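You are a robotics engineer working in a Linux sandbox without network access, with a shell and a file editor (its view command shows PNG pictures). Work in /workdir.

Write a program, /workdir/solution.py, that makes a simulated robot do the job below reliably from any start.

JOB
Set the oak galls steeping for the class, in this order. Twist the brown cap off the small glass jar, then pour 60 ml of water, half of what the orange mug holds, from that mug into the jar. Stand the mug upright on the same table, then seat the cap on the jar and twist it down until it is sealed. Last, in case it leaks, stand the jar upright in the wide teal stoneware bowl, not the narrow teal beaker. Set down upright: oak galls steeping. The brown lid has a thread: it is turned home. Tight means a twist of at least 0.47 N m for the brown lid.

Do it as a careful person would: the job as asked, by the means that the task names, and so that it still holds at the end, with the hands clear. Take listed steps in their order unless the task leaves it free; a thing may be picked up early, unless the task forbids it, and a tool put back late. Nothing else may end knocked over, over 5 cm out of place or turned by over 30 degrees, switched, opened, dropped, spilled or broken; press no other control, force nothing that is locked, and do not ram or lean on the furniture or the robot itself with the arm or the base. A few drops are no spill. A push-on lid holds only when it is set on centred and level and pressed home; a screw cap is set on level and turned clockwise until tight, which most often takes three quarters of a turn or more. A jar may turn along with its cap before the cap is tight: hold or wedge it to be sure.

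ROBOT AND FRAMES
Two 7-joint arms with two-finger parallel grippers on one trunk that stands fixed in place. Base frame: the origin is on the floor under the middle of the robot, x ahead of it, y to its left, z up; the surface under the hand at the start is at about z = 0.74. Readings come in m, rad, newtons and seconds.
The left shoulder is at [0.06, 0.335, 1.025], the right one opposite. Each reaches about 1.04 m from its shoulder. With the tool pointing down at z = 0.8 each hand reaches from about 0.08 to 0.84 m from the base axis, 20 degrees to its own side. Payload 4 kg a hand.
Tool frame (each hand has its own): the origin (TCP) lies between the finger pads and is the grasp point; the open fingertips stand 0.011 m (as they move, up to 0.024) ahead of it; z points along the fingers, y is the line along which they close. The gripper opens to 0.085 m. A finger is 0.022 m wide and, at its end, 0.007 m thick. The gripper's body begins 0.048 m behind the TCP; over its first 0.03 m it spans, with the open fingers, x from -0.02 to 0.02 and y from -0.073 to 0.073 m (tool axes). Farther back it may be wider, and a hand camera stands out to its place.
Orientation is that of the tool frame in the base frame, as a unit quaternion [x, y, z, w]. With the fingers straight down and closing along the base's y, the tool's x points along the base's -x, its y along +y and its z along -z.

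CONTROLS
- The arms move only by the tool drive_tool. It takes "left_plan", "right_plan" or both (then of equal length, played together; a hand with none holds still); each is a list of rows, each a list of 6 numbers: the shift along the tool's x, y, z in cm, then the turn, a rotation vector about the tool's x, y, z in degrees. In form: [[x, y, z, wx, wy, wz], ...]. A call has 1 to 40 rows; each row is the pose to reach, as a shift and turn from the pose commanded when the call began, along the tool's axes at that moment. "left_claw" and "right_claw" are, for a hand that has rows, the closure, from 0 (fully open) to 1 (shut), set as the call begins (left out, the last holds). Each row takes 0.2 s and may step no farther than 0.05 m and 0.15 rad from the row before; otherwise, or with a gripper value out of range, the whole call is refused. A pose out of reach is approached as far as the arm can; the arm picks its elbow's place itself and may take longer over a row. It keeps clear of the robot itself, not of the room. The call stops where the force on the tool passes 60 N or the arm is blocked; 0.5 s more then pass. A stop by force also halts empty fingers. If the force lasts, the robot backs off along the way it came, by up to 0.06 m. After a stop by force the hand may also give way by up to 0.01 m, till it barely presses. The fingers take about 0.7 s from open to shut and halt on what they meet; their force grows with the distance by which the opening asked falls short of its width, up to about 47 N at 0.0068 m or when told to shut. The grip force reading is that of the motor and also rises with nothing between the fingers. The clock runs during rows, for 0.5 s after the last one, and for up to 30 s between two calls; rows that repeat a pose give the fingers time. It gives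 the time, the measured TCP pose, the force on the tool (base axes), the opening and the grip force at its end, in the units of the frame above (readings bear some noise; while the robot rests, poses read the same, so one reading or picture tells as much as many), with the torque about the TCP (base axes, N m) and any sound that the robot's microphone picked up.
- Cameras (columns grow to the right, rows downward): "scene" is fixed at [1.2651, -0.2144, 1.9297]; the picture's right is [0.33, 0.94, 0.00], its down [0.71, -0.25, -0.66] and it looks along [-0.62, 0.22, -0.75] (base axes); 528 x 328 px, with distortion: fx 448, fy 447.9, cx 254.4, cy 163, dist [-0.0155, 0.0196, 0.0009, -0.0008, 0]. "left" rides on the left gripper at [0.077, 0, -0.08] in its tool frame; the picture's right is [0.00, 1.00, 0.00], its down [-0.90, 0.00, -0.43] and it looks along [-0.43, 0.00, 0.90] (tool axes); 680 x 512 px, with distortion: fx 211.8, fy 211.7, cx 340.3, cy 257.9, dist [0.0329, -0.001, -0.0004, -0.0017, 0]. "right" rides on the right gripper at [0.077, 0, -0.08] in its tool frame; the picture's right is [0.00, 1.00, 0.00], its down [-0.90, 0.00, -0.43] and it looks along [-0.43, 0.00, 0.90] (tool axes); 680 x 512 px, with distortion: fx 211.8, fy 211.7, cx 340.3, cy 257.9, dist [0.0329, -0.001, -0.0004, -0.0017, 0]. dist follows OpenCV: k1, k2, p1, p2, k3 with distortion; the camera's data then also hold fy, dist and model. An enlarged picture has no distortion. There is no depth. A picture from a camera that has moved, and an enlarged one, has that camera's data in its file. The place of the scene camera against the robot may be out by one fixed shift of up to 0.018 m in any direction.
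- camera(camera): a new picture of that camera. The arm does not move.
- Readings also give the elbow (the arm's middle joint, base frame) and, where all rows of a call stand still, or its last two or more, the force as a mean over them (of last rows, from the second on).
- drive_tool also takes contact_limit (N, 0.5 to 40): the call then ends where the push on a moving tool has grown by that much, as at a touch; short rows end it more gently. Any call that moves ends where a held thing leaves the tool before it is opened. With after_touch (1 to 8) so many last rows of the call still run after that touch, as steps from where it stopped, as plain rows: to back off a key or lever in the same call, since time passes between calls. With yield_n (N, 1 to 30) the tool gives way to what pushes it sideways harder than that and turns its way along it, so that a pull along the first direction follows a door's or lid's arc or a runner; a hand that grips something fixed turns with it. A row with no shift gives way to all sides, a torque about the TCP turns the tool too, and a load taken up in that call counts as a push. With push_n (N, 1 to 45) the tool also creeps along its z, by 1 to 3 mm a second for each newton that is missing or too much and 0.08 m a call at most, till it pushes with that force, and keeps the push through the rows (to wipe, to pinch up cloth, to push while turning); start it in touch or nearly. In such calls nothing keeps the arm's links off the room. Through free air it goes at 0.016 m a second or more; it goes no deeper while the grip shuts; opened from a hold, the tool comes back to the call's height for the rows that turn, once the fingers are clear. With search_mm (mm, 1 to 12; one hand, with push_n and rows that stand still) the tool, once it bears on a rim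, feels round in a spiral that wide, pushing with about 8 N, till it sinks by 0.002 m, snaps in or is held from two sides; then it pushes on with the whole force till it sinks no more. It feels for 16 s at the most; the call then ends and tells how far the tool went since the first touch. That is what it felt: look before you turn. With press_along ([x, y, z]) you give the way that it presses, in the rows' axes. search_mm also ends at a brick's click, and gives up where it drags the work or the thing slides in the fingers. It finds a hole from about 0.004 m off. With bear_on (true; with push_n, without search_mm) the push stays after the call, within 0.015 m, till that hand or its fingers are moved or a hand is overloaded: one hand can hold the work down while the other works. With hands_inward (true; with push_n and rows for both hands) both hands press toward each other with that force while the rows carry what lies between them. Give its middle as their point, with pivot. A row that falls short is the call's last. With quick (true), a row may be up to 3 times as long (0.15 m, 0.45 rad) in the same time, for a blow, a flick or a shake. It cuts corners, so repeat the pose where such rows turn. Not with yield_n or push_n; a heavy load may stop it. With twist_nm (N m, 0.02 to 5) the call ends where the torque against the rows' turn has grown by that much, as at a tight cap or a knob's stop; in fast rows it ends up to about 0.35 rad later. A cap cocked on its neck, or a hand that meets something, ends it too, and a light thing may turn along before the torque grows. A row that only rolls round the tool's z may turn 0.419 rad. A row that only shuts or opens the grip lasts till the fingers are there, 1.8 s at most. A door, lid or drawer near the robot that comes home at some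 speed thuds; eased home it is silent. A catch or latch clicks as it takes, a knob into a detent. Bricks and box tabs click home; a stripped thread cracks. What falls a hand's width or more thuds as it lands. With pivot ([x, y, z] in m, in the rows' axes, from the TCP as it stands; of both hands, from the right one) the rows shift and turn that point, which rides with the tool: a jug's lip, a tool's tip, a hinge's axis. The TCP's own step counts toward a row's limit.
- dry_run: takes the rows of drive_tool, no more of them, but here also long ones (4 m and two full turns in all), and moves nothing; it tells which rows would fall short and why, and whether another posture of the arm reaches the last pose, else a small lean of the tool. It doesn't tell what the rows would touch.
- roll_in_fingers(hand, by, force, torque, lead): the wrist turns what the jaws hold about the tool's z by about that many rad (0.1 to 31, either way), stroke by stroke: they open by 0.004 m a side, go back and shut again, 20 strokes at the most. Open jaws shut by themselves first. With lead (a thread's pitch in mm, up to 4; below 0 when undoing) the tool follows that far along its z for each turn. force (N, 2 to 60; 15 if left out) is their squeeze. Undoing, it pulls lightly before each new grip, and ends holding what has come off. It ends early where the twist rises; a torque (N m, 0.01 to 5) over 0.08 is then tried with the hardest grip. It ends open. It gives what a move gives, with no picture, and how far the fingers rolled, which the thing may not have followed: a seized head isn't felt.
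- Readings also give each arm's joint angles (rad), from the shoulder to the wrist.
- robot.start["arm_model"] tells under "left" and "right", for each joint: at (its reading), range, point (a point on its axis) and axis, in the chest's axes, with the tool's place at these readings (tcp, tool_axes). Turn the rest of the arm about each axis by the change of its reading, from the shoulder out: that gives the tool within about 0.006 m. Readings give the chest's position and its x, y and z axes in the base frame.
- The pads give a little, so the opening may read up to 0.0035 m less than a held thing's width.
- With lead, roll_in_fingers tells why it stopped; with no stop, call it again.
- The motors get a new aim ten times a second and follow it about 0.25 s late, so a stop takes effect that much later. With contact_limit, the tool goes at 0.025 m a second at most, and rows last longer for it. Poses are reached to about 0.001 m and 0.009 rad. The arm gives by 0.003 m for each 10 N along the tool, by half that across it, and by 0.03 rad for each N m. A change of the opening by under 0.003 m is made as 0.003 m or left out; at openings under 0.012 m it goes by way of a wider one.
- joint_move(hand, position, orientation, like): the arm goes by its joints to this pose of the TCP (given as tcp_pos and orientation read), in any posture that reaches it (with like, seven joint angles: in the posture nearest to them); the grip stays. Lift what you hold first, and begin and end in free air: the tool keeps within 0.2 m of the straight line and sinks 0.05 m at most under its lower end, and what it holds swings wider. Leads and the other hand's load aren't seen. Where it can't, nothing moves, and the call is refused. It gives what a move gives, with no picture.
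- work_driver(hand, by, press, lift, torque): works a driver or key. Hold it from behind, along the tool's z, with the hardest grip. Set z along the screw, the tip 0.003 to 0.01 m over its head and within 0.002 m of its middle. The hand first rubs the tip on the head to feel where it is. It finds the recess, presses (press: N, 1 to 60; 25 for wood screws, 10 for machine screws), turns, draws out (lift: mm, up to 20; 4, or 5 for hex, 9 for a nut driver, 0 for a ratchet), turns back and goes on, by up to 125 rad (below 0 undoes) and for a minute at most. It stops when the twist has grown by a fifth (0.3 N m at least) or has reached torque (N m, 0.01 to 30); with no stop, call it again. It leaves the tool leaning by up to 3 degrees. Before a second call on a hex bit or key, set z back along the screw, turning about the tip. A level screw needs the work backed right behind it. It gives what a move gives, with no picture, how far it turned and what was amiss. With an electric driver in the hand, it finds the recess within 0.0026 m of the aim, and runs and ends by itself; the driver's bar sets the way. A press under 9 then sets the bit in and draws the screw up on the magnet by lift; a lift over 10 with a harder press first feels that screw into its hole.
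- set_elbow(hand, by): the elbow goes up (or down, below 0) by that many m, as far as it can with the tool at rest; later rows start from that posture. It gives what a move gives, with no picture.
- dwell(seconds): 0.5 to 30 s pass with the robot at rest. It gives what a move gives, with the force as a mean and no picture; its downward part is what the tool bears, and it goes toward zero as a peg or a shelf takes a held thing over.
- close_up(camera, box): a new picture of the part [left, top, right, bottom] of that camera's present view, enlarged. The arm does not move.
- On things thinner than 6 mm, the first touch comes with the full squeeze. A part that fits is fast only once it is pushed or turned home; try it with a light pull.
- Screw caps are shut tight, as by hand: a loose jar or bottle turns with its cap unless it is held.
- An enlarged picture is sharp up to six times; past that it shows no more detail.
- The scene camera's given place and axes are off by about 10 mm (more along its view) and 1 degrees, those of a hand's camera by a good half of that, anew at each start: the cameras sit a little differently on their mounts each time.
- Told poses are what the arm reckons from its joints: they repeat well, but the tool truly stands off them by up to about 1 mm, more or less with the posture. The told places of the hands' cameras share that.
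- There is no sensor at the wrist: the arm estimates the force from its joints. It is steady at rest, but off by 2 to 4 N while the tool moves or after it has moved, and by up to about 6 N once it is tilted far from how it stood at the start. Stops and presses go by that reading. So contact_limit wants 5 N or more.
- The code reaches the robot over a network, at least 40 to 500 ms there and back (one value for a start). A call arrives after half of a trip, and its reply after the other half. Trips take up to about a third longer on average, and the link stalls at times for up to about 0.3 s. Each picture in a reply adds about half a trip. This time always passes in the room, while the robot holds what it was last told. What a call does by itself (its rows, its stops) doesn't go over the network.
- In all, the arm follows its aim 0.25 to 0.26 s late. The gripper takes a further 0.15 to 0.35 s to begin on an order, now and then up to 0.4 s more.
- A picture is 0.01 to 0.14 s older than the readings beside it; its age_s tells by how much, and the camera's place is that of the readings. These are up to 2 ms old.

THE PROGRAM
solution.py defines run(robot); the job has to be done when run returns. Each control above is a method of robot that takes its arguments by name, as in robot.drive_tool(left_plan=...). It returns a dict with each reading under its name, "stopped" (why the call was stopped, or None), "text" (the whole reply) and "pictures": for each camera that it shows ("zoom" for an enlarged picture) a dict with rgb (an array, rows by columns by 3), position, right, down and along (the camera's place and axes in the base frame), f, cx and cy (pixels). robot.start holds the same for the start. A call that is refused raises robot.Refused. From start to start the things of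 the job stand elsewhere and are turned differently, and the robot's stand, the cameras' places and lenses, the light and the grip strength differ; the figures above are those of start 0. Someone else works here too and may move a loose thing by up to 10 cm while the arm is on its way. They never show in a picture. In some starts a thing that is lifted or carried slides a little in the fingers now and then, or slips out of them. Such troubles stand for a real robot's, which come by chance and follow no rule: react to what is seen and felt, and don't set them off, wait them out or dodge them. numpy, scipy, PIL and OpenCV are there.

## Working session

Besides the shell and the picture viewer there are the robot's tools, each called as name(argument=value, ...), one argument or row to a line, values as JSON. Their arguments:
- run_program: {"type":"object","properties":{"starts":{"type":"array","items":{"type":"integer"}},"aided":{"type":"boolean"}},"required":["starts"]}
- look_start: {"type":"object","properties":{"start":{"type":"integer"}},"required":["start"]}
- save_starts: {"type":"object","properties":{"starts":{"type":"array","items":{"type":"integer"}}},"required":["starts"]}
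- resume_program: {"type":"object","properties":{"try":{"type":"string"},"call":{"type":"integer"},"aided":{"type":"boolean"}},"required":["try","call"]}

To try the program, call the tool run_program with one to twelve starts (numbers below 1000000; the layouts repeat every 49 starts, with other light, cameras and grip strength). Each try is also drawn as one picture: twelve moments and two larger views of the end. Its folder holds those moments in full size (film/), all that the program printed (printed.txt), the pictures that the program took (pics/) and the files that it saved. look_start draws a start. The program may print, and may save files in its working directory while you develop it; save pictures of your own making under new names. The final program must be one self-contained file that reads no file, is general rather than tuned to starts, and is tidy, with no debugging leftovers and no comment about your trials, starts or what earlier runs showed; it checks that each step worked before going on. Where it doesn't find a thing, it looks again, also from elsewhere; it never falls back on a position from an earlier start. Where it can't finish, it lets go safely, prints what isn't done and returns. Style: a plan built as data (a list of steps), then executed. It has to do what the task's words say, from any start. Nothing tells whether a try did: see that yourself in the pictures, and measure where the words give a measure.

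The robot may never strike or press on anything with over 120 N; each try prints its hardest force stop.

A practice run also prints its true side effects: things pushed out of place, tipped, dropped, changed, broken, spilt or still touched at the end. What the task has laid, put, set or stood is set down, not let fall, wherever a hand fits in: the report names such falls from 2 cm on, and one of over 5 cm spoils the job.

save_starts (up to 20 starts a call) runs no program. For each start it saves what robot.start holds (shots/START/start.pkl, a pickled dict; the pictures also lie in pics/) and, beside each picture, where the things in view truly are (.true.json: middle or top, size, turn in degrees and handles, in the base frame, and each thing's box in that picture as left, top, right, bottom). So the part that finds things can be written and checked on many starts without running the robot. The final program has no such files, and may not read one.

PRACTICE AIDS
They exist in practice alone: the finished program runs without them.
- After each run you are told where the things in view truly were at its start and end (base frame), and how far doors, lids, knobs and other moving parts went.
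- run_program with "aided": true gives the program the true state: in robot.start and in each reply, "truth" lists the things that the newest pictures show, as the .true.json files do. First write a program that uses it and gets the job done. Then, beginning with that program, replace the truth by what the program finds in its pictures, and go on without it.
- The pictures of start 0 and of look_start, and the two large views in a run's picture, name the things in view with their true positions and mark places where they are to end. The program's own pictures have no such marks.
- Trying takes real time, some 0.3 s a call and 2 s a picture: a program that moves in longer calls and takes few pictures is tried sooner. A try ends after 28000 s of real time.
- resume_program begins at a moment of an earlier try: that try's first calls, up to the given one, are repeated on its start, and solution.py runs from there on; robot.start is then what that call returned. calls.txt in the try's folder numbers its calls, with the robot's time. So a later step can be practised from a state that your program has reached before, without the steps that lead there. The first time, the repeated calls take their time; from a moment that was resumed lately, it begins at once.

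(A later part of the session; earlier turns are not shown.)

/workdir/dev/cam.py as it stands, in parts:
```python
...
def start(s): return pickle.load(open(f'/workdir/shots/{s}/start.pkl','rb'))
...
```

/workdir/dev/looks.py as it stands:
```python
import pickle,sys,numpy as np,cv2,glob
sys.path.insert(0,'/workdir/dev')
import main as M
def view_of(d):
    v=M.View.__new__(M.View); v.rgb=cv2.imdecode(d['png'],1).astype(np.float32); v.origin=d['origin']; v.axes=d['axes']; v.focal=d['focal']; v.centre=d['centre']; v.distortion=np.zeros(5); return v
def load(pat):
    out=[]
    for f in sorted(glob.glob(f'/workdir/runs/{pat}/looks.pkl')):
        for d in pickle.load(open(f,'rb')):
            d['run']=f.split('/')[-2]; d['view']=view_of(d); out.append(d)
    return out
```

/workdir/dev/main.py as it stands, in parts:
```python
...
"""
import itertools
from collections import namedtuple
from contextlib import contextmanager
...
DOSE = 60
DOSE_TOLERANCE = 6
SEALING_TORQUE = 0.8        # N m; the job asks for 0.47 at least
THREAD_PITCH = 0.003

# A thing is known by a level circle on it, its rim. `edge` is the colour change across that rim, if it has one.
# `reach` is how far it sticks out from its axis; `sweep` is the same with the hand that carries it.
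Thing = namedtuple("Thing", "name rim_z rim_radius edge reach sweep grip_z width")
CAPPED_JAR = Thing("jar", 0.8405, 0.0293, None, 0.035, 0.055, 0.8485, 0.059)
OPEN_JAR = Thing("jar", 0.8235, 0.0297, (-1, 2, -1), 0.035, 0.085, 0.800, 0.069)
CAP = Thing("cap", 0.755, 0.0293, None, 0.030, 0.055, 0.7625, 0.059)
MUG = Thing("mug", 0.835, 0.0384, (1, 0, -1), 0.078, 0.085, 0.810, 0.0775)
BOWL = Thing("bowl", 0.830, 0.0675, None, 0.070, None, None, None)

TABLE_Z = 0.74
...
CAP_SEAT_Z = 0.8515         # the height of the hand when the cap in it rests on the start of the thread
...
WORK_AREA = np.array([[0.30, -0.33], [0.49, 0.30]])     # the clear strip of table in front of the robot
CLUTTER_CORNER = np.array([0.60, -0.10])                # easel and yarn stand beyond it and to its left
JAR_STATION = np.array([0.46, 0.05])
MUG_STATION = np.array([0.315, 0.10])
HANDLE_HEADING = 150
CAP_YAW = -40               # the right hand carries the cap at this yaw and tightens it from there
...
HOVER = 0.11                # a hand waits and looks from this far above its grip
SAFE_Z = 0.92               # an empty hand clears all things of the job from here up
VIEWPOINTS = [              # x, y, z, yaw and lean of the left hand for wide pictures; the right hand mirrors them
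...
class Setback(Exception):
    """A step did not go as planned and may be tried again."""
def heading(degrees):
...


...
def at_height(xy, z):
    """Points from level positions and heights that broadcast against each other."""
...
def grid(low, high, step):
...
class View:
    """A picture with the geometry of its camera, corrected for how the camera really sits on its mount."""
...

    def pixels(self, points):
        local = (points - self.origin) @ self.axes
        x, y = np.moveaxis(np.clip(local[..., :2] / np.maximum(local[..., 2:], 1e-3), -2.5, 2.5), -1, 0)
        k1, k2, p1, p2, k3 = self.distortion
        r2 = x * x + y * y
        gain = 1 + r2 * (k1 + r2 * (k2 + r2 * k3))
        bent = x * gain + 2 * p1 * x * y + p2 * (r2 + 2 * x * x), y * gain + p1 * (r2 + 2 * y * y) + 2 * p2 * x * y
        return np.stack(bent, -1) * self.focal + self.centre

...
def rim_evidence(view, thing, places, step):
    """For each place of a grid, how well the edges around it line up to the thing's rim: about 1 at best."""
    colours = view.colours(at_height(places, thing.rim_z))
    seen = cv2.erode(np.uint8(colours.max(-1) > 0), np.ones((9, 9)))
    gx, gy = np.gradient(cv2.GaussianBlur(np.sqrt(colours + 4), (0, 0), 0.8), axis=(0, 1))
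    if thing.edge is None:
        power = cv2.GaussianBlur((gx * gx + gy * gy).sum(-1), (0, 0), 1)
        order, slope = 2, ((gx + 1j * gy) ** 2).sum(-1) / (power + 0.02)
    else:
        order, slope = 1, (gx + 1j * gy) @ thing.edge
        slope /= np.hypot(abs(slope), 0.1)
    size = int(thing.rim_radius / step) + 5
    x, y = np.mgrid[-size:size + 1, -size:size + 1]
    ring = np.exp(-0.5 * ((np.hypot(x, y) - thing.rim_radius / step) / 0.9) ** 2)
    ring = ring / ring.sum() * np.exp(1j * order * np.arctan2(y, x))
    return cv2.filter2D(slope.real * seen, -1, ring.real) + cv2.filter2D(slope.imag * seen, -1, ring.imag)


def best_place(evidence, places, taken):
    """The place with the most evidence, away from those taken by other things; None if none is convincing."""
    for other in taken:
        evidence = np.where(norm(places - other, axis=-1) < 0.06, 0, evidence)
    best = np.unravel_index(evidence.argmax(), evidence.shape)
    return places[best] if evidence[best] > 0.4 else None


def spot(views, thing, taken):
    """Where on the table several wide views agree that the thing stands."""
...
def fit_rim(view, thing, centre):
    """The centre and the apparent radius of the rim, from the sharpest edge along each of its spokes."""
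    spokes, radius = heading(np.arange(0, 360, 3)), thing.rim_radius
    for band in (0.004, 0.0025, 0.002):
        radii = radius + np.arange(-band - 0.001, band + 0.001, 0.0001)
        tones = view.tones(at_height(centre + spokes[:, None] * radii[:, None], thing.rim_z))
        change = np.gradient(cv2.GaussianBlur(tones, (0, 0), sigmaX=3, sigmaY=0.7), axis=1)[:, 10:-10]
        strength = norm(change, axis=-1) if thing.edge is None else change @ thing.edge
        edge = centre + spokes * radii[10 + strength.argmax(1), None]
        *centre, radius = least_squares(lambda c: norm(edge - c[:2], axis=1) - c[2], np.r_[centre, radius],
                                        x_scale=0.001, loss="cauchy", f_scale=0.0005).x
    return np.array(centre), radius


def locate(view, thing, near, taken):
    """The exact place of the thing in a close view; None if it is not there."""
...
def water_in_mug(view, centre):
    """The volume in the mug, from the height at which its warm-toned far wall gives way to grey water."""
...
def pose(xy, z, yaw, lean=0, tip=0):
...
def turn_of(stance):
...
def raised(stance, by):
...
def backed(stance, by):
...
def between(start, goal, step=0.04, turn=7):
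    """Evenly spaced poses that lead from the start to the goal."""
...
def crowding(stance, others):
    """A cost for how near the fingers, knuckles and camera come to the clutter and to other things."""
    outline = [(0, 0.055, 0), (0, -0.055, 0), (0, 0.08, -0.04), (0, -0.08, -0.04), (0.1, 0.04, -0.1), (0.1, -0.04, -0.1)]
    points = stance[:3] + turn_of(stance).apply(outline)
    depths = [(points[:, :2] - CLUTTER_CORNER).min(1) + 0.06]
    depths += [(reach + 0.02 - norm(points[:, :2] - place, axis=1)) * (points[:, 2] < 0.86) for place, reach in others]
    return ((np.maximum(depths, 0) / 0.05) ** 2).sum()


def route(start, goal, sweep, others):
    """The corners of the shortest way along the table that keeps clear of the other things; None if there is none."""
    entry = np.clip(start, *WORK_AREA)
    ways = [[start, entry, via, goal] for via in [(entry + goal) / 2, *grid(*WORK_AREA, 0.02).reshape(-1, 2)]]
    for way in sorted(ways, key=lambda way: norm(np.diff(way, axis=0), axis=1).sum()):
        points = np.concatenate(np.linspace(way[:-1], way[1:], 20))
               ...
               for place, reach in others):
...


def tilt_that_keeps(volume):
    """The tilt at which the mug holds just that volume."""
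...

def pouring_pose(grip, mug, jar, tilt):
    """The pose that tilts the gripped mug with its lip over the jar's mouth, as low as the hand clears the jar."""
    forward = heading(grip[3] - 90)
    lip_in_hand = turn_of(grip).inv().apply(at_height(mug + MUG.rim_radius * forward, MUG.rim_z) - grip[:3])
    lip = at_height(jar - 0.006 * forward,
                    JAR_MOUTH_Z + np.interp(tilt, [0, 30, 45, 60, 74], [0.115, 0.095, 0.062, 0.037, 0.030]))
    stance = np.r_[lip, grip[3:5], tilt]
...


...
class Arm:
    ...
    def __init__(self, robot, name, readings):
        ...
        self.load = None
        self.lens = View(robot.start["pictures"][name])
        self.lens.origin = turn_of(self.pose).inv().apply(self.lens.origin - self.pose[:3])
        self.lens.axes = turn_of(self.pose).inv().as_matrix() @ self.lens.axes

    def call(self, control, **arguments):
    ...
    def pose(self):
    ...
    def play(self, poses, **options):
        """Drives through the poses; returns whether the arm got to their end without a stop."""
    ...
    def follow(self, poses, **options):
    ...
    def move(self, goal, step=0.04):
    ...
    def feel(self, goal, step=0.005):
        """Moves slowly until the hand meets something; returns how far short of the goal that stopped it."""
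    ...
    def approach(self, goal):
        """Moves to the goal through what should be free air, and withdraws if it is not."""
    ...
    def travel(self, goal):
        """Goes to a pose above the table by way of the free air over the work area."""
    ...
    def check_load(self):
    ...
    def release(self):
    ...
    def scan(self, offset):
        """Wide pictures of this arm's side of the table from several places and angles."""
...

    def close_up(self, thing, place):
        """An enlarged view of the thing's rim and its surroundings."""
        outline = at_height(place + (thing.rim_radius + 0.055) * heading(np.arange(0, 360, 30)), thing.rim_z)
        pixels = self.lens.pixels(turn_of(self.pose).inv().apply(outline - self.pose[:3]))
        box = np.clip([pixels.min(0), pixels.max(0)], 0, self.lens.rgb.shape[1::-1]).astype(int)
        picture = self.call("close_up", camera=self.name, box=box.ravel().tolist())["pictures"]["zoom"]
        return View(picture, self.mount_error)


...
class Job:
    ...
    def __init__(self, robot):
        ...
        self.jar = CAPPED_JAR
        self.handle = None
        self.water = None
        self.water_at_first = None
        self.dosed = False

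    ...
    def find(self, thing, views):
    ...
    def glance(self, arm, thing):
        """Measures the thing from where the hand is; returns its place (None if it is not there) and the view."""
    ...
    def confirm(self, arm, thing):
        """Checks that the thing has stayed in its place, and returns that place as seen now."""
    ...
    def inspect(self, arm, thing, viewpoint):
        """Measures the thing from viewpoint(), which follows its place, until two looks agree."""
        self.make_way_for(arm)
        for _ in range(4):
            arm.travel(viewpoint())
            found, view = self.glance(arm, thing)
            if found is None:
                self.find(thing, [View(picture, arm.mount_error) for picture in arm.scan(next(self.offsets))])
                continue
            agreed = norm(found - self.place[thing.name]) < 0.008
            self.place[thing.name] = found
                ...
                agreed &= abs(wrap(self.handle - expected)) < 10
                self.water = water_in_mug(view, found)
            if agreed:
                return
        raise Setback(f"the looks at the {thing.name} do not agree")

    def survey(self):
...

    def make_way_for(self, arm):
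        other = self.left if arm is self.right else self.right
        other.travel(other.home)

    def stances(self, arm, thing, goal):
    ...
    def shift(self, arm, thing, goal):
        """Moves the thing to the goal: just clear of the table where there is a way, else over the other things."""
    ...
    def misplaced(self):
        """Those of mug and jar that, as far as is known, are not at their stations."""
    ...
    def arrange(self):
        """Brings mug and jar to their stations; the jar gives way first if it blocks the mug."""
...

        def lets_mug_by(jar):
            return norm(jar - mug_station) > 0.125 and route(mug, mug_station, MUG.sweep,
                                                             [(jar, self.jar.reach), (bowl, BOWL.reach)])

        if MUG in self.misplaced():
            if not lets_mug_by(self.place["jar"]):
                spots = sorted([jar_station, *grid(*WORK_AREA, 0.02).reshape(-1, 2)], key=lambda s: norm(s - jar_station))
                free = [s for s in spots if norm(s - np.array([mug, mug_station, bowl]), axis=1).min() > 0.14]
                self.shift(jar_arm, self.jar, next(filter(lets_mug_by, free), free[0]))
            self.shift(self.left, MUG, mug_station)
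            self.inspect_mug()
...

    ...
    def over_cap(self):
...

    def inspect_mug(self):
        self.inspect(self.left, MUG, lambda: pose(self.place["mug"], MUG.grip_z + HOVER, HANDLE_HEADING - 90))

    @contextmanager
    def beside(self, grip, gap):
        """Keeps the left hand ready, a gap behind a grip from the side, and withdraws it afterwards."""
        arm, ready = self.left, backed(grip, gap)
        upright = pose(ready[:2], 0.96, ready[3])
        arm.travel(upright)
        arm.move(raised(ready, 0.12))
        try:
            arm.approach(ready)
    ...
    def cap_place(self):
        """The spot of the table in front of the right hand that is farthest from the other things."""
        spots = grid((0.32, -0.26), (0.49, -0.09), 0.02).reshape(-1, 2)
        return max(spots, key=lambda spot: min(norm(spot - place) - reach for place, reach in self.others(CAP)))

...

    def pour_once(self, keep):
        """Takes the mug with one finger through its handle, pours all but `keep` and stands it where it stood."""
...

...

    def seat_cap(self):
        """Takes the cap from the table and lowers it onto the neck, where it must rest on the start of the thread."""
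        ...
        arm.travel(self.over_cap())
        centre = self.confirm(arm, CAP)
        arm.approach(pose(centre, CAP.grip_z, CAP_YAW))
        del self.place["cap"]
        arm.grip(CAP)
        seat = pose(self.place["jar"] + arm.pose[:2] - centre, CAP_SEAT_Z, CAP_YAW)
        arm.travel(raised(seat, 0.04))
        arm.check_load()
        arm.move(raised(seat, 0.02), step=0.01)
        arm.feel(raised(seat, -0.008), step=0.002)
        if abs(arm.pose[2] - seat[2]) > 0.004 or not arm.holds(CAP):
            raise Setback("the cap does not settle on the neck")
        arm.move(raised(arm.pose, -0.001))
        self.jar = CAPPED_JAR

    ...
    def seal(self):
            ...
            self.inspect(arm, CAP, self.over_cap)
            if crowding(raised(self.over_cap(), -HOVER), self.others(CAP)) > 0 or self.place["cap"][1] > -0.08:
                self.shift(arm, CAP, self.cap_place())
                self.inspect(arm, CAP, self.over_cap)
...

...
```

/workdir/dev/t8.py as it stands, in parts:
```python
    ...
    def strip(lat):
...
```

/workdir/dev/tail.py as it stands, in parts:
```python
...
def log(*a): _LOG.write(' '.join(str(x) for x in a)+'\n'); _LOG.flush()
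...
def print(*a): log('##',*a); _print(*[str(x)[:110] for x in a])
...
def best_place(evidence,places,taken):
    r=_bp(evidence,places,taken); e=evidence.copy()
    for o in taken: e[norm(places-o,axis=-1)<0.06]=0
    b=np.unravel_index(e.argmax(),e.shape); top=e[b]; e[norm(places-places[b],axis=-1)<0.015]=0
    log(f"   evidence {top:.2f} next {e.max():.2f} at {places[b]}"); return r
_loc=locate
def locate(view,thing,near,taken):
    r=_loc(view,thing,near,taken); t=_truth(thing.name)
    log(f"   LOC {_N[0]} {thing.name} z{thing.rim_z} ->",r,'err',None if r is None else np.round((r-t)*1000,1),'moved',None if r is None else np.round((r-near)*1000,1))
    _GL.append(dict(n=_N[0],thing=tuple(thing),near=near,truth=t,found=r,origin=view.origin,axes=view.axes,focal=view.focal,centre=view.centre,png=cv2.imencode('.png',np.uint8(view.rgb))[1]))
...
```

```bash
cd /workdir; for f in runs/02[89]*/log.txt runs/03[01]*/log.txt; do echo -n "$(basename $(dirname $f)): "; grep -E "water|Poured" $f | sed 's/.*water //; s/.*Poured.*/|/' | tr '\n' ' '; echo; done
cd dev; cat > s1.py <<'EOF'
from looks import *
norm=np.linalg.norm
def tr(T,n):
    if n=='mug': return np.array(T['mug']['centre'][:2])-0.018*M.heading(T['mug']['yaw'])
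    return np.array(T[{'jar':'oak gall jar','bowl':'stoneware bowl'}[n]]['centre'][:2])
for f in sorted(glob.glob(f'/workdir/runs/{sys.argv[1]}/survey.pkl')):
    S=pickle.load(open(f,'rb'))[:2]
    if len(S)<2: continue
    V=[[M.View({**p,'rgb':cv2.imdecode(p['rgb'],1)},s['cal']) for p in s['pics']] for s in S]
    T=S[1]['truth']; line=f.split('/')[-2]
    places=M.grid((0.15,-0.55),(0.88,0.50),0.002)
    ok=(places-M.CLUTTER_CORNER).min(-1)<0.02
    for th in (M.MUG,M.BOWL,M.CAPPED_JAR):
        E=[cv2.dilate(M.rim_evidence(v,th,places,0.002),np.ones((3,3))) for v in V[0]+V[1]]
        line+=' | '+th.name
        for ev in (E,E[:5],E[5:]):
            a=cv2.GaussianBlur(np.sort(ev,0)[-max(2,len(ev)//3):].mean(0),(0,0),1)
            t=a[norm(places-tr(T,th.name),axis=-1)<0.008].max()
            far=np.all([norm(places-tr(T,n),axis=-1)>0.06 for n in('mug','jar','bowl')],0)
            line+=' %.2f/%.2f/%.2f'%(t,a[far].max(),a[far&ok].max())
    print(line)
EOF
python s1.py '03[01]*'
```

```text
028_start1: 
028_start11: 
028_start12: 
028_start17: 
028_start21: 
028_start31: 
028_start33: 
028_start38: 
028_start42: 
028_start44: 
028_start45: 
028_start48: 
029_start0: 122.7 121.9 122.3 121.9 122.3 61.4 | 
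029_start14: 121.9 122.3 122.3 122.3 122.3 63.0 | 
030_start0: 122.7 122.7 122.7 122.3 59.8 | 
030_start14: 123.5 123.5 123.9 123.5 64.5 | 
031_start1: 121.5 120.4 120.4 120.0 53.8 | 
031_start10: 285.1 119.2 119.2 119.2 118.8 53.4 | 
031_start2: 121.9 121.2 121.2 121.2 57.8 | 
031_start28: 120.8 121.5 121.5 121.2 121.5 121.5 62.6 | 
031_start45: 119.2 121.2 121.5 121.9 57.4 | 
031_start6: 285.5 120.4 120.4 120.8 241.9 
030_start0 | mug 0.96/0.42/0.41 0.93/0.53/0.46 0.96/0.47/0.47 | bowl 1.01/0.35/0.35 0.98/0.39/0.39 1.02/0.36/0.36 | jar 0.84/0.39/0.39 0.87/0.44/0.43 0.76/0.50/0.50
030_start14 | mug 0.74/0.57/0.42 0.79/0.66/0.43 0.48/0.49/0.49 | bowl 0.95/0.37/0.37 0.44/0.40/0.40 0.96/0.35/0.33 | jar 0.78/0.39/0.39 0.79/0.56/0.43 0.70/0.42/0.42
031_start1 | mug 0.90/0.50/0.50 0.91/0.63/0.59 0.76/0.43/0.43 | bowl 1.05/0.40/0.33 1.02/0.43/0.32 1.05/0.42/0.42 | jar 0.75/0.42/0.42 0.45/0.49/0.43 0.69/0.52/0.52
031_start10 | mug 0.94/0.51/0.41 0.95/0.57/0.48 0.92/0.44/0.43 | bowl 1.04/0.35/0.35 0.72/0.39/0.39 1.05/0.36/0.36 | jar 0.78/0.38/0.38 0.76/0.53/0.46 0.76/0.43/0.43
031_start2 | mug 0.95/0.44/0.42 0.96/0.46/0.44 0.54/0.53/0.53 | bowl 0.90/0.38/0.38 0.34/0.45/0.45 1.01/0.34/0.34 | jar 1.01/0.39/0.35 0.94/0.47/0.44 0.99/0.38/0.38
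031_start28 | mug 0.97/0.55/0.46 0.97/0.63/0.51 0.49/0.45/0.38 | bowl 1.03/0.36/0.34 0.99/0.38/0.37 1.04/0.39/0.39 | jar 0.85/0.42/0.42 0.89/0.55/0.50 0.71/0.46/0.45
031_start45 | mug 0.95/0.46/0.44 0.94/0.61/0.48 0.75/0.41/0.41 | bowl 1.06/0.40/0.33 1.05/0.44/0.33 1.03/0.44/0.44 | jar 0.79/0.40/0.40 0.71/0.54/0.44 0.81/0.43/0.43
031_start6 | mug 0.95/0.62/0.43 0.94/0.68/0.50 0.88/0.37/0.37 | bowl 1.01/0.38/0.29 0.75/0.42/0.29 1.01/0.41/0.41 | jar 0.78/0.40/0.40 0.84/0.44/0.44 0.61/0.43/0.43
```

```bash
cd /workdir; cat > dev/ev.py <<'EOF'
import re,glob,sys,numpy as np,collections
D=collections.defaultdict(list)
for f in sorted(sum([glob.glob(f'/workdir/runs/{p}/log.txt') for p in sys.argv[1:]],[])):
    L=open(f).read().split('\n')
    for a,b in zip(L,L[1:]):
        m=re.match(r'\s+evidence ([\d.]+) next ([\d.]+)',a); n=re.match(r'\s+LOC (\d+) (\w+) z([\d.]+) -> (.*) err (.*) moved',b)
        if m and n:
            z=round(float(n[3]),4)
            if n[2]=='mug' and z!=0.835: continue
            e=np.nan if 'None' in n[5] else np.linalg.norm([float(x) for x in n[5].strip('[] ').split()])
            D[n[2],z].append((float(m[1]),float(m[2]),e,f.split('/')[-2]+':'+n[1]))
for k,v in D.items():
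    v.sort(); a=np.array([x[:3] for x in v])
    print(k,len(v),'low',[(x[0],round(float(x[2]),1),x[3]) for x in v[:4]],'med %.2f maxnext %.2f'%(np.median(a[:,0]),a[:,1].max()),'err med %.1f p95 %.1f'%(np.nanmedian(a[:,2]),np.nanpercentile(a[:,2],95)))
EOF
python dev/ev.py '030*' '031*'
```

```text
('jar', 0.8405) 40 low [(0.71, 1.9, '031_start1:41'), (0.77, 1.7, '031_start10:41'), (0.79, 0.5, '030_start14:39'), (0.8, 0.7, '030_start0:26')] med 0.89 maxnext 0.51 err med 1.0 p95 1.7
('mug', 0.835) 55 low [(0.39, nan, '031_start6:122'), (0.54, 376.7, '031_start6:140'), (0.58, 0.7, '030_start0:107'), (0.62, 2.6, '030_start14:97')] med 0.87 maxnext 0.47 err med 1.4 p95 2.7
('jar', 0.8235) 74 low [(0.69, 1.3, '031_start1:112'), (0.71, 1.0, '031_start45:115'), (0.76, 1.1, '031_start45:107'), (0.76, 0.4, '030_start0:169')] med 0.82 maxnext 0.30 err med 0.9 p95 2.0
('cap', 0.755) 30 low [(0.97, 1.0, '031_start45:171'), (0.98, 0.9, '031_start10:162'), (0.98, 1.7, '031_start2:92'), (0.99, 1.2, '031_start2:125')] med 1.03 maxnext 0.53 err med 0.9 p95 1.4
('bowl', 0.83) 7 low [(0.64, 2.3, '030_start0:200'), (0.65, 1.0, '031_start28:224'), (0.66, 1.9, '031_start10:196'), (0.67, 0.4, '031_start1:261')] med 0.67 maxnext 0.45 err med 1.2 p95 2.2
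('jar', 0.8475) 7 low [(0.97, 2.4, '030_start14:200'), (1.02, 1.3, '030_start0:205'), (1.04, 2.4, '031_start10:201'), (1.05, 0.2, '031_start28:229')] med 1.05 maxnext 0.54 err med 0.7 p95 2.4
```

```bash
cd /workdir/dev; cat > h2.py <<'EOF'
from looks import *
norm=np.linalg.norm
R=[]
for d in load('03[01]*'):
    t=M.Thing(*d['thing'])
    if t.name=='mug' and t.rim_z==0.835:
        v=d['view']; pl=M.grid(d['near']-0.15,d['near']+0.15,0.001)
        s=M.rim_evidence(v,t,pl,0.001); u=M.rim_evidence(v,t._replace(edge=None),pl,0.001)
        near=norm(pl-d['truth'],axis=-1)<0.008; far=norm(pl-d['truth'],axis=-1)>0.02
        if not near.any() or (d['run']=='031_start6' and d['n']>120): print(d['run'],d['n'],'junk',[round(float(e.max()),2) for e in(s,u,(s+u)/2)]); continue
        R.append([x for e in (s,u,(s+u)/2) for x in (e[near].max(),e[far].max())])
R=np.array(R); print(np.round(R.min(0),2),np.round(np.median(R,0),2),np.round(R.max(0),2),sep='\n')
def tr(T,n):
    if n=='mug': return np.array(T['mug']['centre'][:2])-0.018*M.heading(T['mug']['yaw'])
    return np.array(T[{'jar':'oak gall jar','bowl':'stoneware bowl'}[n]]['centre'][:2])
for f in sorted(glob.glob(f'/workdir/runs/03[01]*/survey.pkl')):
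    S=pickle.load(open(f,'rb'))[:2]
    V=[[M.View({**p,'rgb':cv2.imdecode(p['rgb'],1)},s['cal']) for p in s['pics']] for s in S]
    T=S[1]['truth']; line=f.split('/')[-2]
    places=M.grid((0.15,-0.55),(0.88,0.50),0.002); ok=(places-M.CLUTTER_CORNER).min(-1)<0.02
    s=np.array([M.rim_evidence(v,M.MUG,places,0.002) for v in V[0]+V[1]]); u=np.array([M.rim_evidence(v,M.MUG._replace(edge=None),places,0.002) for v in V[0]+V[1]])
    for E in (s,u,(s+u)/2):
        ev=[cv2.dilate(e,np.ones((3,3))) for e in E]
        a=cv2.GaussianBlur(np.sort(ev,0)[-3:].mean(0),(0,0),1)
        far=norm(places-tr(T,'mug'),axis=-1)>0.02
        line+=' | %.2f/%.2f/%.2f'%(a[norm(places-tr(T,'mug'),axis=-1)<0.008].max(),a[far].max(),a[far&ok].max())
    print(line)
EOF
python h2.py
```

```text
031_start6 122 junk [0.39, 0.34, 0.31]
031_start6 140 junk [0.54, 0.56, 0.44]
[0.58 0.21 0.92 0.23 0.71 0.18]
[0.87 0.29 1.   0.35 0.92 0.24]
[0.96 0.43 1.14 0.47 0.98 0.33]
030_start0 | 0.96/0.47/0.47 | 1.05/0.49/0.49 | 1.00/0.37/0.37
030_start14 | 0.74/0.57/0.48 | 1.03/0.46/0.46 | 0.86/0.43/0.36
031_start1 | 0.90/0.50/0.50 | 1.01/0.53/0.53 | 0.95/0.40/0.40
031_start10 | 0.94/0.51/0.45 | 1.03/0.58/0.58 | 0.98/0.39/0.39
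031_start2 | 0.95/0.45/0.45 | 1.03/0.53/0.53 | 0.99/0.35/0.34
031_start28 | 0.97/0.55/0.46 | 1.04/0.66/0.66 | 1.00/0.41/0.39
031_start45 | 0.95/0.48/0.48 | 1.02/0.57/0.57 | 0.98/0.41/0.41
031_start6 | 0.95/0.62/0.46 | 1.03/0.46/0.46 | 0.99/0.44/0.39
```

```bash
cd /workdir/dev; cp main.py main_v2.py; python - <<'EOF'
s=open('main.py').read()
def rep(a,b,n=1):
    global s
    assert s.count(a)==n,(a,s.count(a))
    s=s.replace(a,b)
rep('''import itertools
from collections''','''import copy
import itertools
from collections''')
rep('''DOSE_TOLERANCE = 6
''','''DOSE_TOLERANCE = 7
OVERTILT = 4.2              # a brisk pour is cut off before it dribbles, so it tilts this much past the final level
''')
rep('''# A thing is known by a level circle on it, its rim. `edge` is the colour change across that rim, if it has one.
# `reach` is how far it sticks out from its axis; `sweep` is the same with the hand that carries it.
Thing = namedtuple("Thing", "name rim_z rim_radius edge reach sweep grip_z width")
CAPPED_JAR = Thing("jar", 0.8405, 0.0293, None, 0.035, 0.055, 0.8485, 0.059)
OPEN_JAR = Thing("jar", 0.8235, 0.0297, (-1, 2, -1), 0.035, 0.085, 0.800, 0.069)
CAP = Thing("cap", 0.755, 0.0293, None, 0.030, 0.055, 0.7625, 0.059)
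MUG = Thing("mug", 0.835, 0.0384, (1, 0, -1), 0.078, 0.085, 0.810, 0.0775)
BOWL = Thing("bowl", 0.830, 0.0675, None, 0.070, None, None, None)
''','''# A thing is known by a level circle on it, its rim. `edges` are the colour changes on the way out across that rim.
# `reach` is how far it sticks out from its axis; `sweep` is the same with the hand that carries it.
ANY_CHANGE, TO_ORANGE, FROM_PINK = None, (1, 0, -1), (-1, 2, -1)
Thing = namedtuple("Thing", "name rim_z rim_radius edges reach sweep grip_z width")
CAPPED_JAR = Thing("jar", 0.8405, 0.0293, [ANY_CHANGE], 0.035, 0.055, 0.8485, 0.059)
OPEN_JAR = Thing("jar", 0.8235, 0.0297, [FROM_PINK], 0.035, 0.085, 0.800, 0.069)
CAP = Thing("cap", 0.755, 0.0293, [ANY_CHANGE], 0.030, 0.055, 0.7625, 0.059)
MUG = Thing("mug", 0.835, 0.0384, [TO_ORANGE, ANY_CHANGE], 0.078, 0.085, 0.810, 0.0775)
BOWL = Thing("bowl", 0.830, 0.0675, [ANY_CHANGE], 0.070, None, None, None)
''')
rep('''    def pixels(self, points):
        local''','''    def carried(self, start, end):
        """The same picture, with its camera moved along as the hand goes from one pose to the other."""
        view, turn = copy.copy(self), turn_of(end) * turn_of(start).inv()
        view.origin, view.axes = end[:3] + turn.apply(self.origin - start[:3]), turn.as_matrix() @ self.axes
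        return view

    def pixels(self, points):
        local''')
rep('''    if thing.edge is None:
        power = cv2.GaussianBlur((gx * gx + gy * gy).sum(-1), (0, 0), 1)
        order, slope = 2, ((gx + 1j * gy) ** 2).sum(-1) / (power + 0.02)
    else:
        order, slope = 1, (gx + 1j * gy) @ thing.edge
        slope /= np.hypot(abs(slope), 0.1)
    size = int(thing.rim_radius / step) + 5
    x, y = np.mgrid[-size:size + 1, -size:size + 1]
    ring = np.exp(-0.5 * ((np.hypot(x, y) - thing.rim_radius / step) / 0.9) ** 2)
    ring = ring / ring.sum() * np.exp(1j * order * np.arctan2(y, x))
    return cv2.filter2D(slope.real * seen, -1, ring.real) + cv2.filter2D(slope.imag * seen, -1, ring.imag)
''','''    size = int(thing.rim_radius / step) + 5
    x, y = np.mgrid[-size:size + 1, -size:size + 1]
    band = np.exp(-0.5 * ((np.hypot(x, y) - thing.rim_radius / step) / 0.9) ** 2)

    def agreement(edge):
        if edge is ANY_CHANGE:
            power = cv2.GaussianBlur((gx * gx + gy * gy).sum(-1), (0, 0), 1)
            order, slope = 2, ((gx + 1j * gy) ** 2).sum(-1) / (power + 0.02)
        else:
            order, slope = 1, (gx + 1j * gy) @ edge
            slope /= np.hypot(abs(slope), 0.1)
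        ring = band / band.sum() * np.exp(1j * order * np.arctan2(y, x))
        return cv2.filter2D(slope.real * seen, -1, ring.real) + cv2.filter2D(slope.imag * seen, -1, ring.imag)

    return np.mean([agreement(edge) for edge in thing.edges], 0)
''')
rep('''    """The place with the most evidence, away from those taken by other things; None if none is convincing."""
    for other in taken:
        evidence = np.where(norm(places - other, axis=-1) < 0.06, 0, evidence)
    best = np.unravel_index(evidence.argmax(), evidence.shape)
    return places[best] if evidence[best] > 0.4 else None
''','''    """The free place with the most evidence; None if none is convincing."""
    free = (places - CLUTTER_CORNER).min(-1) < 0.05
    for other in taken:
        free &= norm(places - other, axis=-1) > 0.06
    best = np.unravel_index((evidence * free).argmax(), free.shape)
    return places[best] if free[best] and evidence[best] > 0.5 else None
''')
rep('''    spokes, radius = heading(np.arange(0, 360, 3)), thing.rim_radius
''','''    spokes, radius, edge = heading(np.arange(0, 360, 3)), thing.rim_radius, thing.edges[0]
''')
rep('''        strength = norm(change, axis=-1) if thing.edge is None else change @ thing.edge
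        edge = centre + spokes * radii[10 + strength.argmax(1), None]
        *centre, radius = least_squares(lambda c: norm(edge - c[:2], axis=1) - c[2], np.r_[centre, radius],''',
'''        strength = norm(change, axis=-1) if edge is ANY_CHANGE else change @ edge
        rim = centre + spokes * radii[10 + strength.argmax(1), None]
        *centre, radius = least_squares(lambda c: norm(rim - c[:2], axis=1) - c[2], np.r_[centre, radius],''')
rep('''def pouring_pose(grip, mug, jar, tilt):
    """The pose that tilts the gripped mug with its lip over the jar's mouth, as low as the hand clears the jar."""
    forward = heading(grip[3] - 90)
    lip_in_hand = turn_of(grip).inv().apply(at_height(mug + MUG.rim_radius * forward, MUG.rim_z) - grip[:3])
    lip = at_height(jar - 0.006 * forward,
''','''def pouring_pose(grip, mug, jar, tilt, ahead=0):
    """The pose that tilts the gripped mug with its lip over the jar's mouth, as low as the hand clears the jar."""
    forward = heading(grip[3] - 90)
    lip_in_hand = turn_of(grip).inv().apply(at_height(mug + MUG.rim_radius * forward, MUG.rim_z) - grip[:3])
    lip = at_height(jar + (ahead - 0.002) * forward,
''')
rep('''        self.lens = View(robot.start["pictures"][name])
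        self.lens.origin = turn_of(self.pose).inv().apply(self.lens.origin - self.pose[:3])
        self.lens.axes = turn_of(self.pose).inv().as_matrix() @ self.lens.axes
''','''        self.first_view, self.first_pose = View(robot.start["pictures"][name]), self.pose
''')
rep('''    def close_up(self, thing, place):
        """An enlarged view of the thing's rim and its surroundings."""
        outline = at_height(place + (thing.rim_radius + 0.055) * heading(np.arange(0, 360, 30)), thing.rim_z)
        pixels = self.lens.pixels(turn_of(self.pose).inv().apply(outline - self.pose[:3]))
        box = np.clip([pixels.min(0), pixels.max(0)], 0, self.lens.rgb.shape[1::-1]).astype(int)
        picture = self.call("close_up", camera=self.name, box=box.ravel().tolist())["pictures"]["zoom"]
        return View(picture, self.mount_error)
''','''    def close_up(self, thing, place, grip=None):
        """An enlarged view of the thing's rim. A held thing is shown as if the hand were still at its grip."""
        stance = self.pose if grip is None else grip
        outline = at_height(place + (thing.rim_radius + 0.055) * heading(np.arange(0, 360, 30)), thing.rim_z)
        pixels = self.first_view.carried(self.first_pose, stance).pixels(outline)
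        box = np.clip([pixels.min(0), pixels.max(0)], 0, self.first_view.rgb.shape[1::-1]).astype(int)
        picture = self.call("close_up", camera=self.name, box=box.ravel().tolist())["pictures"]["zoom"]
        return View(picture, self.mount_error).carried(self.pose, stance)
''')
rep('''        self.handle = None
        self.water = None
        self.water_at_first = None
''','''        self.handle = None
        self.water_at_first = None
''')
rep('''        """Measures the thing from viewpoint(), which follows its place, until two looks agree."""
        self.make_way_for(arm)
        for _ in range(4):
            arm.travel(viewpoint())
            found, view = self.glance(arm, thing)
            if found is None:
                self.find(thing, [View(picture, arm.mount_error) for picture in arm.scan(next(self.offsets))])
                continue
''','''        """Measures the thing from viewpoint(), which follows its place, until two looks agree; returns the view."""
        self.make_way_for(arm)
        for _ in range(4):
            arm.travel(viewpoint())
            found, view = self.glance(arm, thing)
            if found is None:
                offset, arms = next(self.offsets), (arm, self.other_than(arm))
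                self.find(thing, [View(picture, each.mount_error) for each in arms for picture in each.scan(offset)])
                continue
''')
rep('''                self.water = water_in_mug(view, found)
            if agreed:
                return
''','''            if agreed:
                return view
''')
rep('''    def make_way_for(self, arm):
        other = self.left if arm is self.right else self.right
        other.travel(other.home)
''','''    def other_than(self, arm):
        return self.left if arm is self.right else self.right

    def make_way_for(self, arm):
        other = self.other_than(arm)
        other.travel(other.home)
''')
rep('''        def lets_mug_by(jar):
            return norm(jar - mug_station) > 0.125 and route(mug, mug_station, MUG.sweep,
                                                             [(jar, self.jar.reach), (bowl, BOWL.reach)])
''','''        def room(jar):
            return norm(jar - np.array([mug, mug_station, bowl]), axis=1).min()

        def lets_mug_by(jar):
            others = [(jar, self.jar.reach), (bowl, BOWL.reach)]
            return norm(jar - mug_station) > 0.125 and route(mug, mug_station, MUG.sweep, others)
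''')
rep('''                spots = sorted([jar_station, *grid(*WORK_AREA, 0.02).reshape(-1, 2)], key=lambda s: norm(s - jar_station))
                free = [s for s in spots if norm(s - np.array([mug, mug_station, bowl]), axis=1).min() > 0.14]
                self.shift(jar_arm, self.jar, next(filter(lets_mug_by, free), free[0]))
''','''                spots = sorted([jar_station, *WORK_SPOTS], key=lambda spot: norm(spot - jar_station))
                good = (spot for spot in spots if room(spot) > 0.14 and lets_mug_by(spot))
                self.shift(jar_arm, self.jar, next(good, max(spots, key=room)))
''')
rep('''for via in [(entry + goal) / 2, *grid(*WORK_AREA, 0.02).reshape(-1, 2)]]''','''for via in [(entry + goal) / 2, *WORK_SPOTS]]''')
rep('''CLUTTER_CORNER = np''','''WORK_SPOTS = np.array(list(itertools.product(*(np.arange(low, high, 0.02) for low, high in WORK_AREA.T))))
CLUTTER_CORNER = np''')
rep('''        spots = grid((0.32, -0.26), (0.49, -0.09), 0.02).reshape(-1, 2)
''','''        spots = grid(*CAP_AREA, 0.02).reshape(-1, 2)
''')
rep('''JAR_STATION = np''','''CAP_AREA = np.array([[0.32, -0.26], [0.49, -0.09]])     # its part in front of the right hand
JAR_STATION = np''')
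rep('''    def inspect_mug(self):
        self.inspect(self.left, MUG, lambda: pose(self.place["mug"], MUG.grip_z + HOVER, HANDLE_HEADING - 90))
''','''    def inspect_mug(self):
        return self.inspect(self.left, MUG, lambda: pose(self.place["mug"], MUG.grip_z + HOVER, HANDLE_HEADING - 90))

    def water(self):
        """The volume in the mug, as the middle one of readings from three sides."""
        arm, views = self.left, [self.inspect_mug()]
        for yaw in arm.pose[3] + np.array([30, 60]):
            arm.travel(pose(arm.pose[:2], arm.pose[2], yaw))
            views.append(arm.close_up(MUG, self.place["mug"]))
        return np.median([water_in_mug(view, self.place["mug"]) for view in views])
''')
a=s.index('    def pour_once(self, keep):'); b=s.index('    def seat_cap(self):')
s=s[:a]+'''    def unhook(self, grip):
        """Lets the mug go and draws the finger out of its handle, lower down each time that the mug comes along."""
        arm = self.left
        arm.release()
        for lower in (0, 0.003, 0.006, 0.009):
            arm.feel(raised(grip, -lower))
            arm.move(backed(raised(grip, -lower), MUG_GAP), step=0.01)
            found, _ = self.glance(arm, MUG)
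            if found is not None and norm(found - arm.pose[:2]) > MUG_GAP / 2:
                return

    def pour_once(self, water, keep):
        """Takes the mug with one finger through its handle, pours all but `keep` and stands it where it stood."""
        mug, jar, arm = self.place["mug"], self.place["jar"], self.left
        grip = backed(pose(mug, 0.793, self.handle - 90, 75), 0.003)
        brink = tilt_that_keeps(water) - 5

        def tilts(start, end, step, ahead=0):
            count = int(np.ceil(abs(end - start) / step)) + 1
            return [pouring_pose(grip, mug, jar, tilt, ahead) for tilt in np.linspace(start, end, count)[1:]]

        def check_hold(rim, tolerance):
            arm.check_load()
            found = locate(arm.close_up(MUG, mug, grip), MUG._replace(edges=[ANY_CHANGE]), mug, [])
            if found is None or norm(found - rim) > tolerance:
                raise Setback("the mug is out of place in the fingers")
            return found

        self.right.travel(pose(jar + (-0.04, -0.22), 0.98, -15))
        with self.beside(grip, MUG_GAP):
            self.confirm(arm, MUG)
            self.confirm(self.right, OPEN_JAR)
            arm.approach(grip)
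            try:
                arm.grip(MUG)
                last_drop, rim = tilt_that_keeps(keep) + OVERTILT + arm.pose[5], check_hold(mug, 0.012)
                arm.move(raised(grip, 0.12), step=0.015)
                arm.check_load()
                arm.move(pouring_pose(grip, mug, jar, 0), step=0.015)
                check_hold(rim, 0.006)
                arm.follow(tilts(0, brink, 3))
                check_hold(rim, 0.006)
                self.confirm(self.right, OPEN_JAR)
                flow = tilts(brink, last_drop, 4)
                arm.follow(flow + flow[-1:] * 3 + tilts(last_drop, brink - 12, 8, ahead=0.01))
            finally:
                if arm.pose[5] > 3:
                    arm.play(tilts(arm.pose[5], 0, 3))
                if norm((arm.pose - grip)[:2]) > 0.005:
                    arm.play(between(arm.pose, raised(grip, 0.12), step=0.015))
                arm.feel(raised(grip, -0.001))
                self.unhook(grip)

    def pour(self):
        for _ in range(5):
            water = self.water()
            self.water_at_first = self.water_at_first or water
            poured = self.water_at_first - water
            if poured >= DOSE - DOSE_TOLERANCE:
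                self.dosed = True
                print(f"Poured {poured:.0f} ml of {self.water_at_first:.0f} ml, by the level in the mug.")
                return
            self.inspect(self.right, self.jar, self.over_jar)
            if self.misplaced():
                self.arrange()
            else:
                self.pour_once(water, keep=max(5, self.water_at_first - DOSE))
        raise Setback("the jar has not had its dose yet")

'''+s[b:]
rep('''        centre = self.confirm(arm, CAP)
        arm.approach(pose(centre, CAP.grip_z, CAP_YAW))
        del self.place["cap"]
        arm.grip(CAP)
        seat = pose(self.place["jar"] + arm.pose[:2] - centre, CAP_SEAT_Z, CAP_YAW)
''','''        arm.approach(pose(self.confirm(arm, CAP), CAP.grip_z, CAP_YAW))
        del self.place["cap"]
        arm.grip(CAP)
        seat = pose(self.place["jar"], CAP_SEAT_Z, CAP_YAW)
''')
rep('''        arm.feel(raised(seat, -0.008), step=0.002)
        if abs''','''        arm.feel(raised(seat, -0.008), step=0.002)
        if arm.pose[2] > seat[2] + 0.004:
            arm.play([arm.pose] * 2, push_n=8, search_mm=5)
        if abs''')
rep('''            if crowding(raised(self.over_cap(), -HOVER), self.others(CAP)) > 0 or self.place["cap"][1] > -0.08:
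''','''            if norm(self.place["cap"] - self.cap_place()) > 0.03:
''')
rep('''SAFE_Z = 0.92 ''','''MUG_GAP = 0.065             # from this far behind its grip the hand is clear of the mug's handle
SAFE_Z = 0.92 ''')
open('main.py','w').write(s)
EOF
python -c "import main; print(main.WORK_SPOTS.shape)"; awk 'length>120{print FILENAME": "FNR}' main.py; grep -n "def beside" -A22 main.py
```

```text
(320, 2)
main.py: 299
667:    def beside(self, grip, gap):
668-        """Keeps the left hand ready, a gap behind a grip from the side, and withdraws it afterwards."""
669-        arm, ready = self.left, backed(grip, gap)
670-        upright = pose(ready[:2], 0.96, ready[3])
671-        arm.travel(upright)
672-        arm.move(raised(ready, 0.12))
673-        try:
674-            arm.approach(ready)
675-            yield
676-        finally:
677-            if arm.load:
678-                arm.release()
679-            if arm.pose[2] < ready[2] + 0.01:
680-                arm.move(ready, step=0.01)
681-            arm.move(raised(ready, 0.12), step=0.03)
682-            arm.move(upright)
683-
684-    @contextmanager
685-    def jar_held(self):
686-        """Holds the jar's body with the left hand. The right hand starts above it and ends empty and clear."""
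687-        self.inspect(self.right, self.jar, self.over_jar)
688-        self.check_arranged()
689-        self.make_way_for(self.left)
```

```bash
cd /workdir/dev; python - <<'EOF'
s=open('main.py').read()
def rep(a,b,n=1):
    global s
    assert s.count(a)==n,(a,s.count(a))
    s=s.replace(a,b)
rep("norm(found - arm.pose[:2]) > MUG_GAP / 2","norm(found - arm.pose[:2]) > 0.8 * MUG_GAP")
rep('''    outline = [(0, 0.055, 0), (0, -0.055, 0), (0, 0.08, -0.04), (0, -0.08, -0.04), (0.1, 0.04, -0.1), (0.1, -0.04, -0.1)]
    points = stance[:3] + turn_of(stance).apply(outline)
''','''    half = np.array([(0, 0.055, 0), (0, 0.08, -0.04), (0.1, 0.04, -0.1)])
    points = stance[:3] + turn_of(stance).apply(np.r_[half, half * (1, -1, 1)])
''')
open('main.py','w').write(s)
t=open('tail.py').read()
t=t.replace("""    for o in taken: e[norm(places-o,axis=-1)<0.06]=0
""","""    for o in taken: e[norm(places-o,axis=-1)<0.06]=0
    e[(places-CLUTTER_CORNER).min(-1)>=0.05]=0
""")
t=t.replace("{thing.name} z{thing.rim_z} ->","{'held' if thing.name=='mug' and len(thing.edges)==1 else thing.name} z{thing.rim_z} ->")
open('tail.py','w').write(t)
EOF
cat > xm.py <<'EOF'

_pp=pouring_pose
def pouring_pose(grip,mug,jar,tilt,ahead=0): return _pp(grip,mug,jar+(0,0.11),tilt,ahead)
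PLAN=PLAN[:4]
EOF
cd ..; cat dev/main.py dev/tail.py dev/xm.py > solution.py
```

```text
(no output)
```

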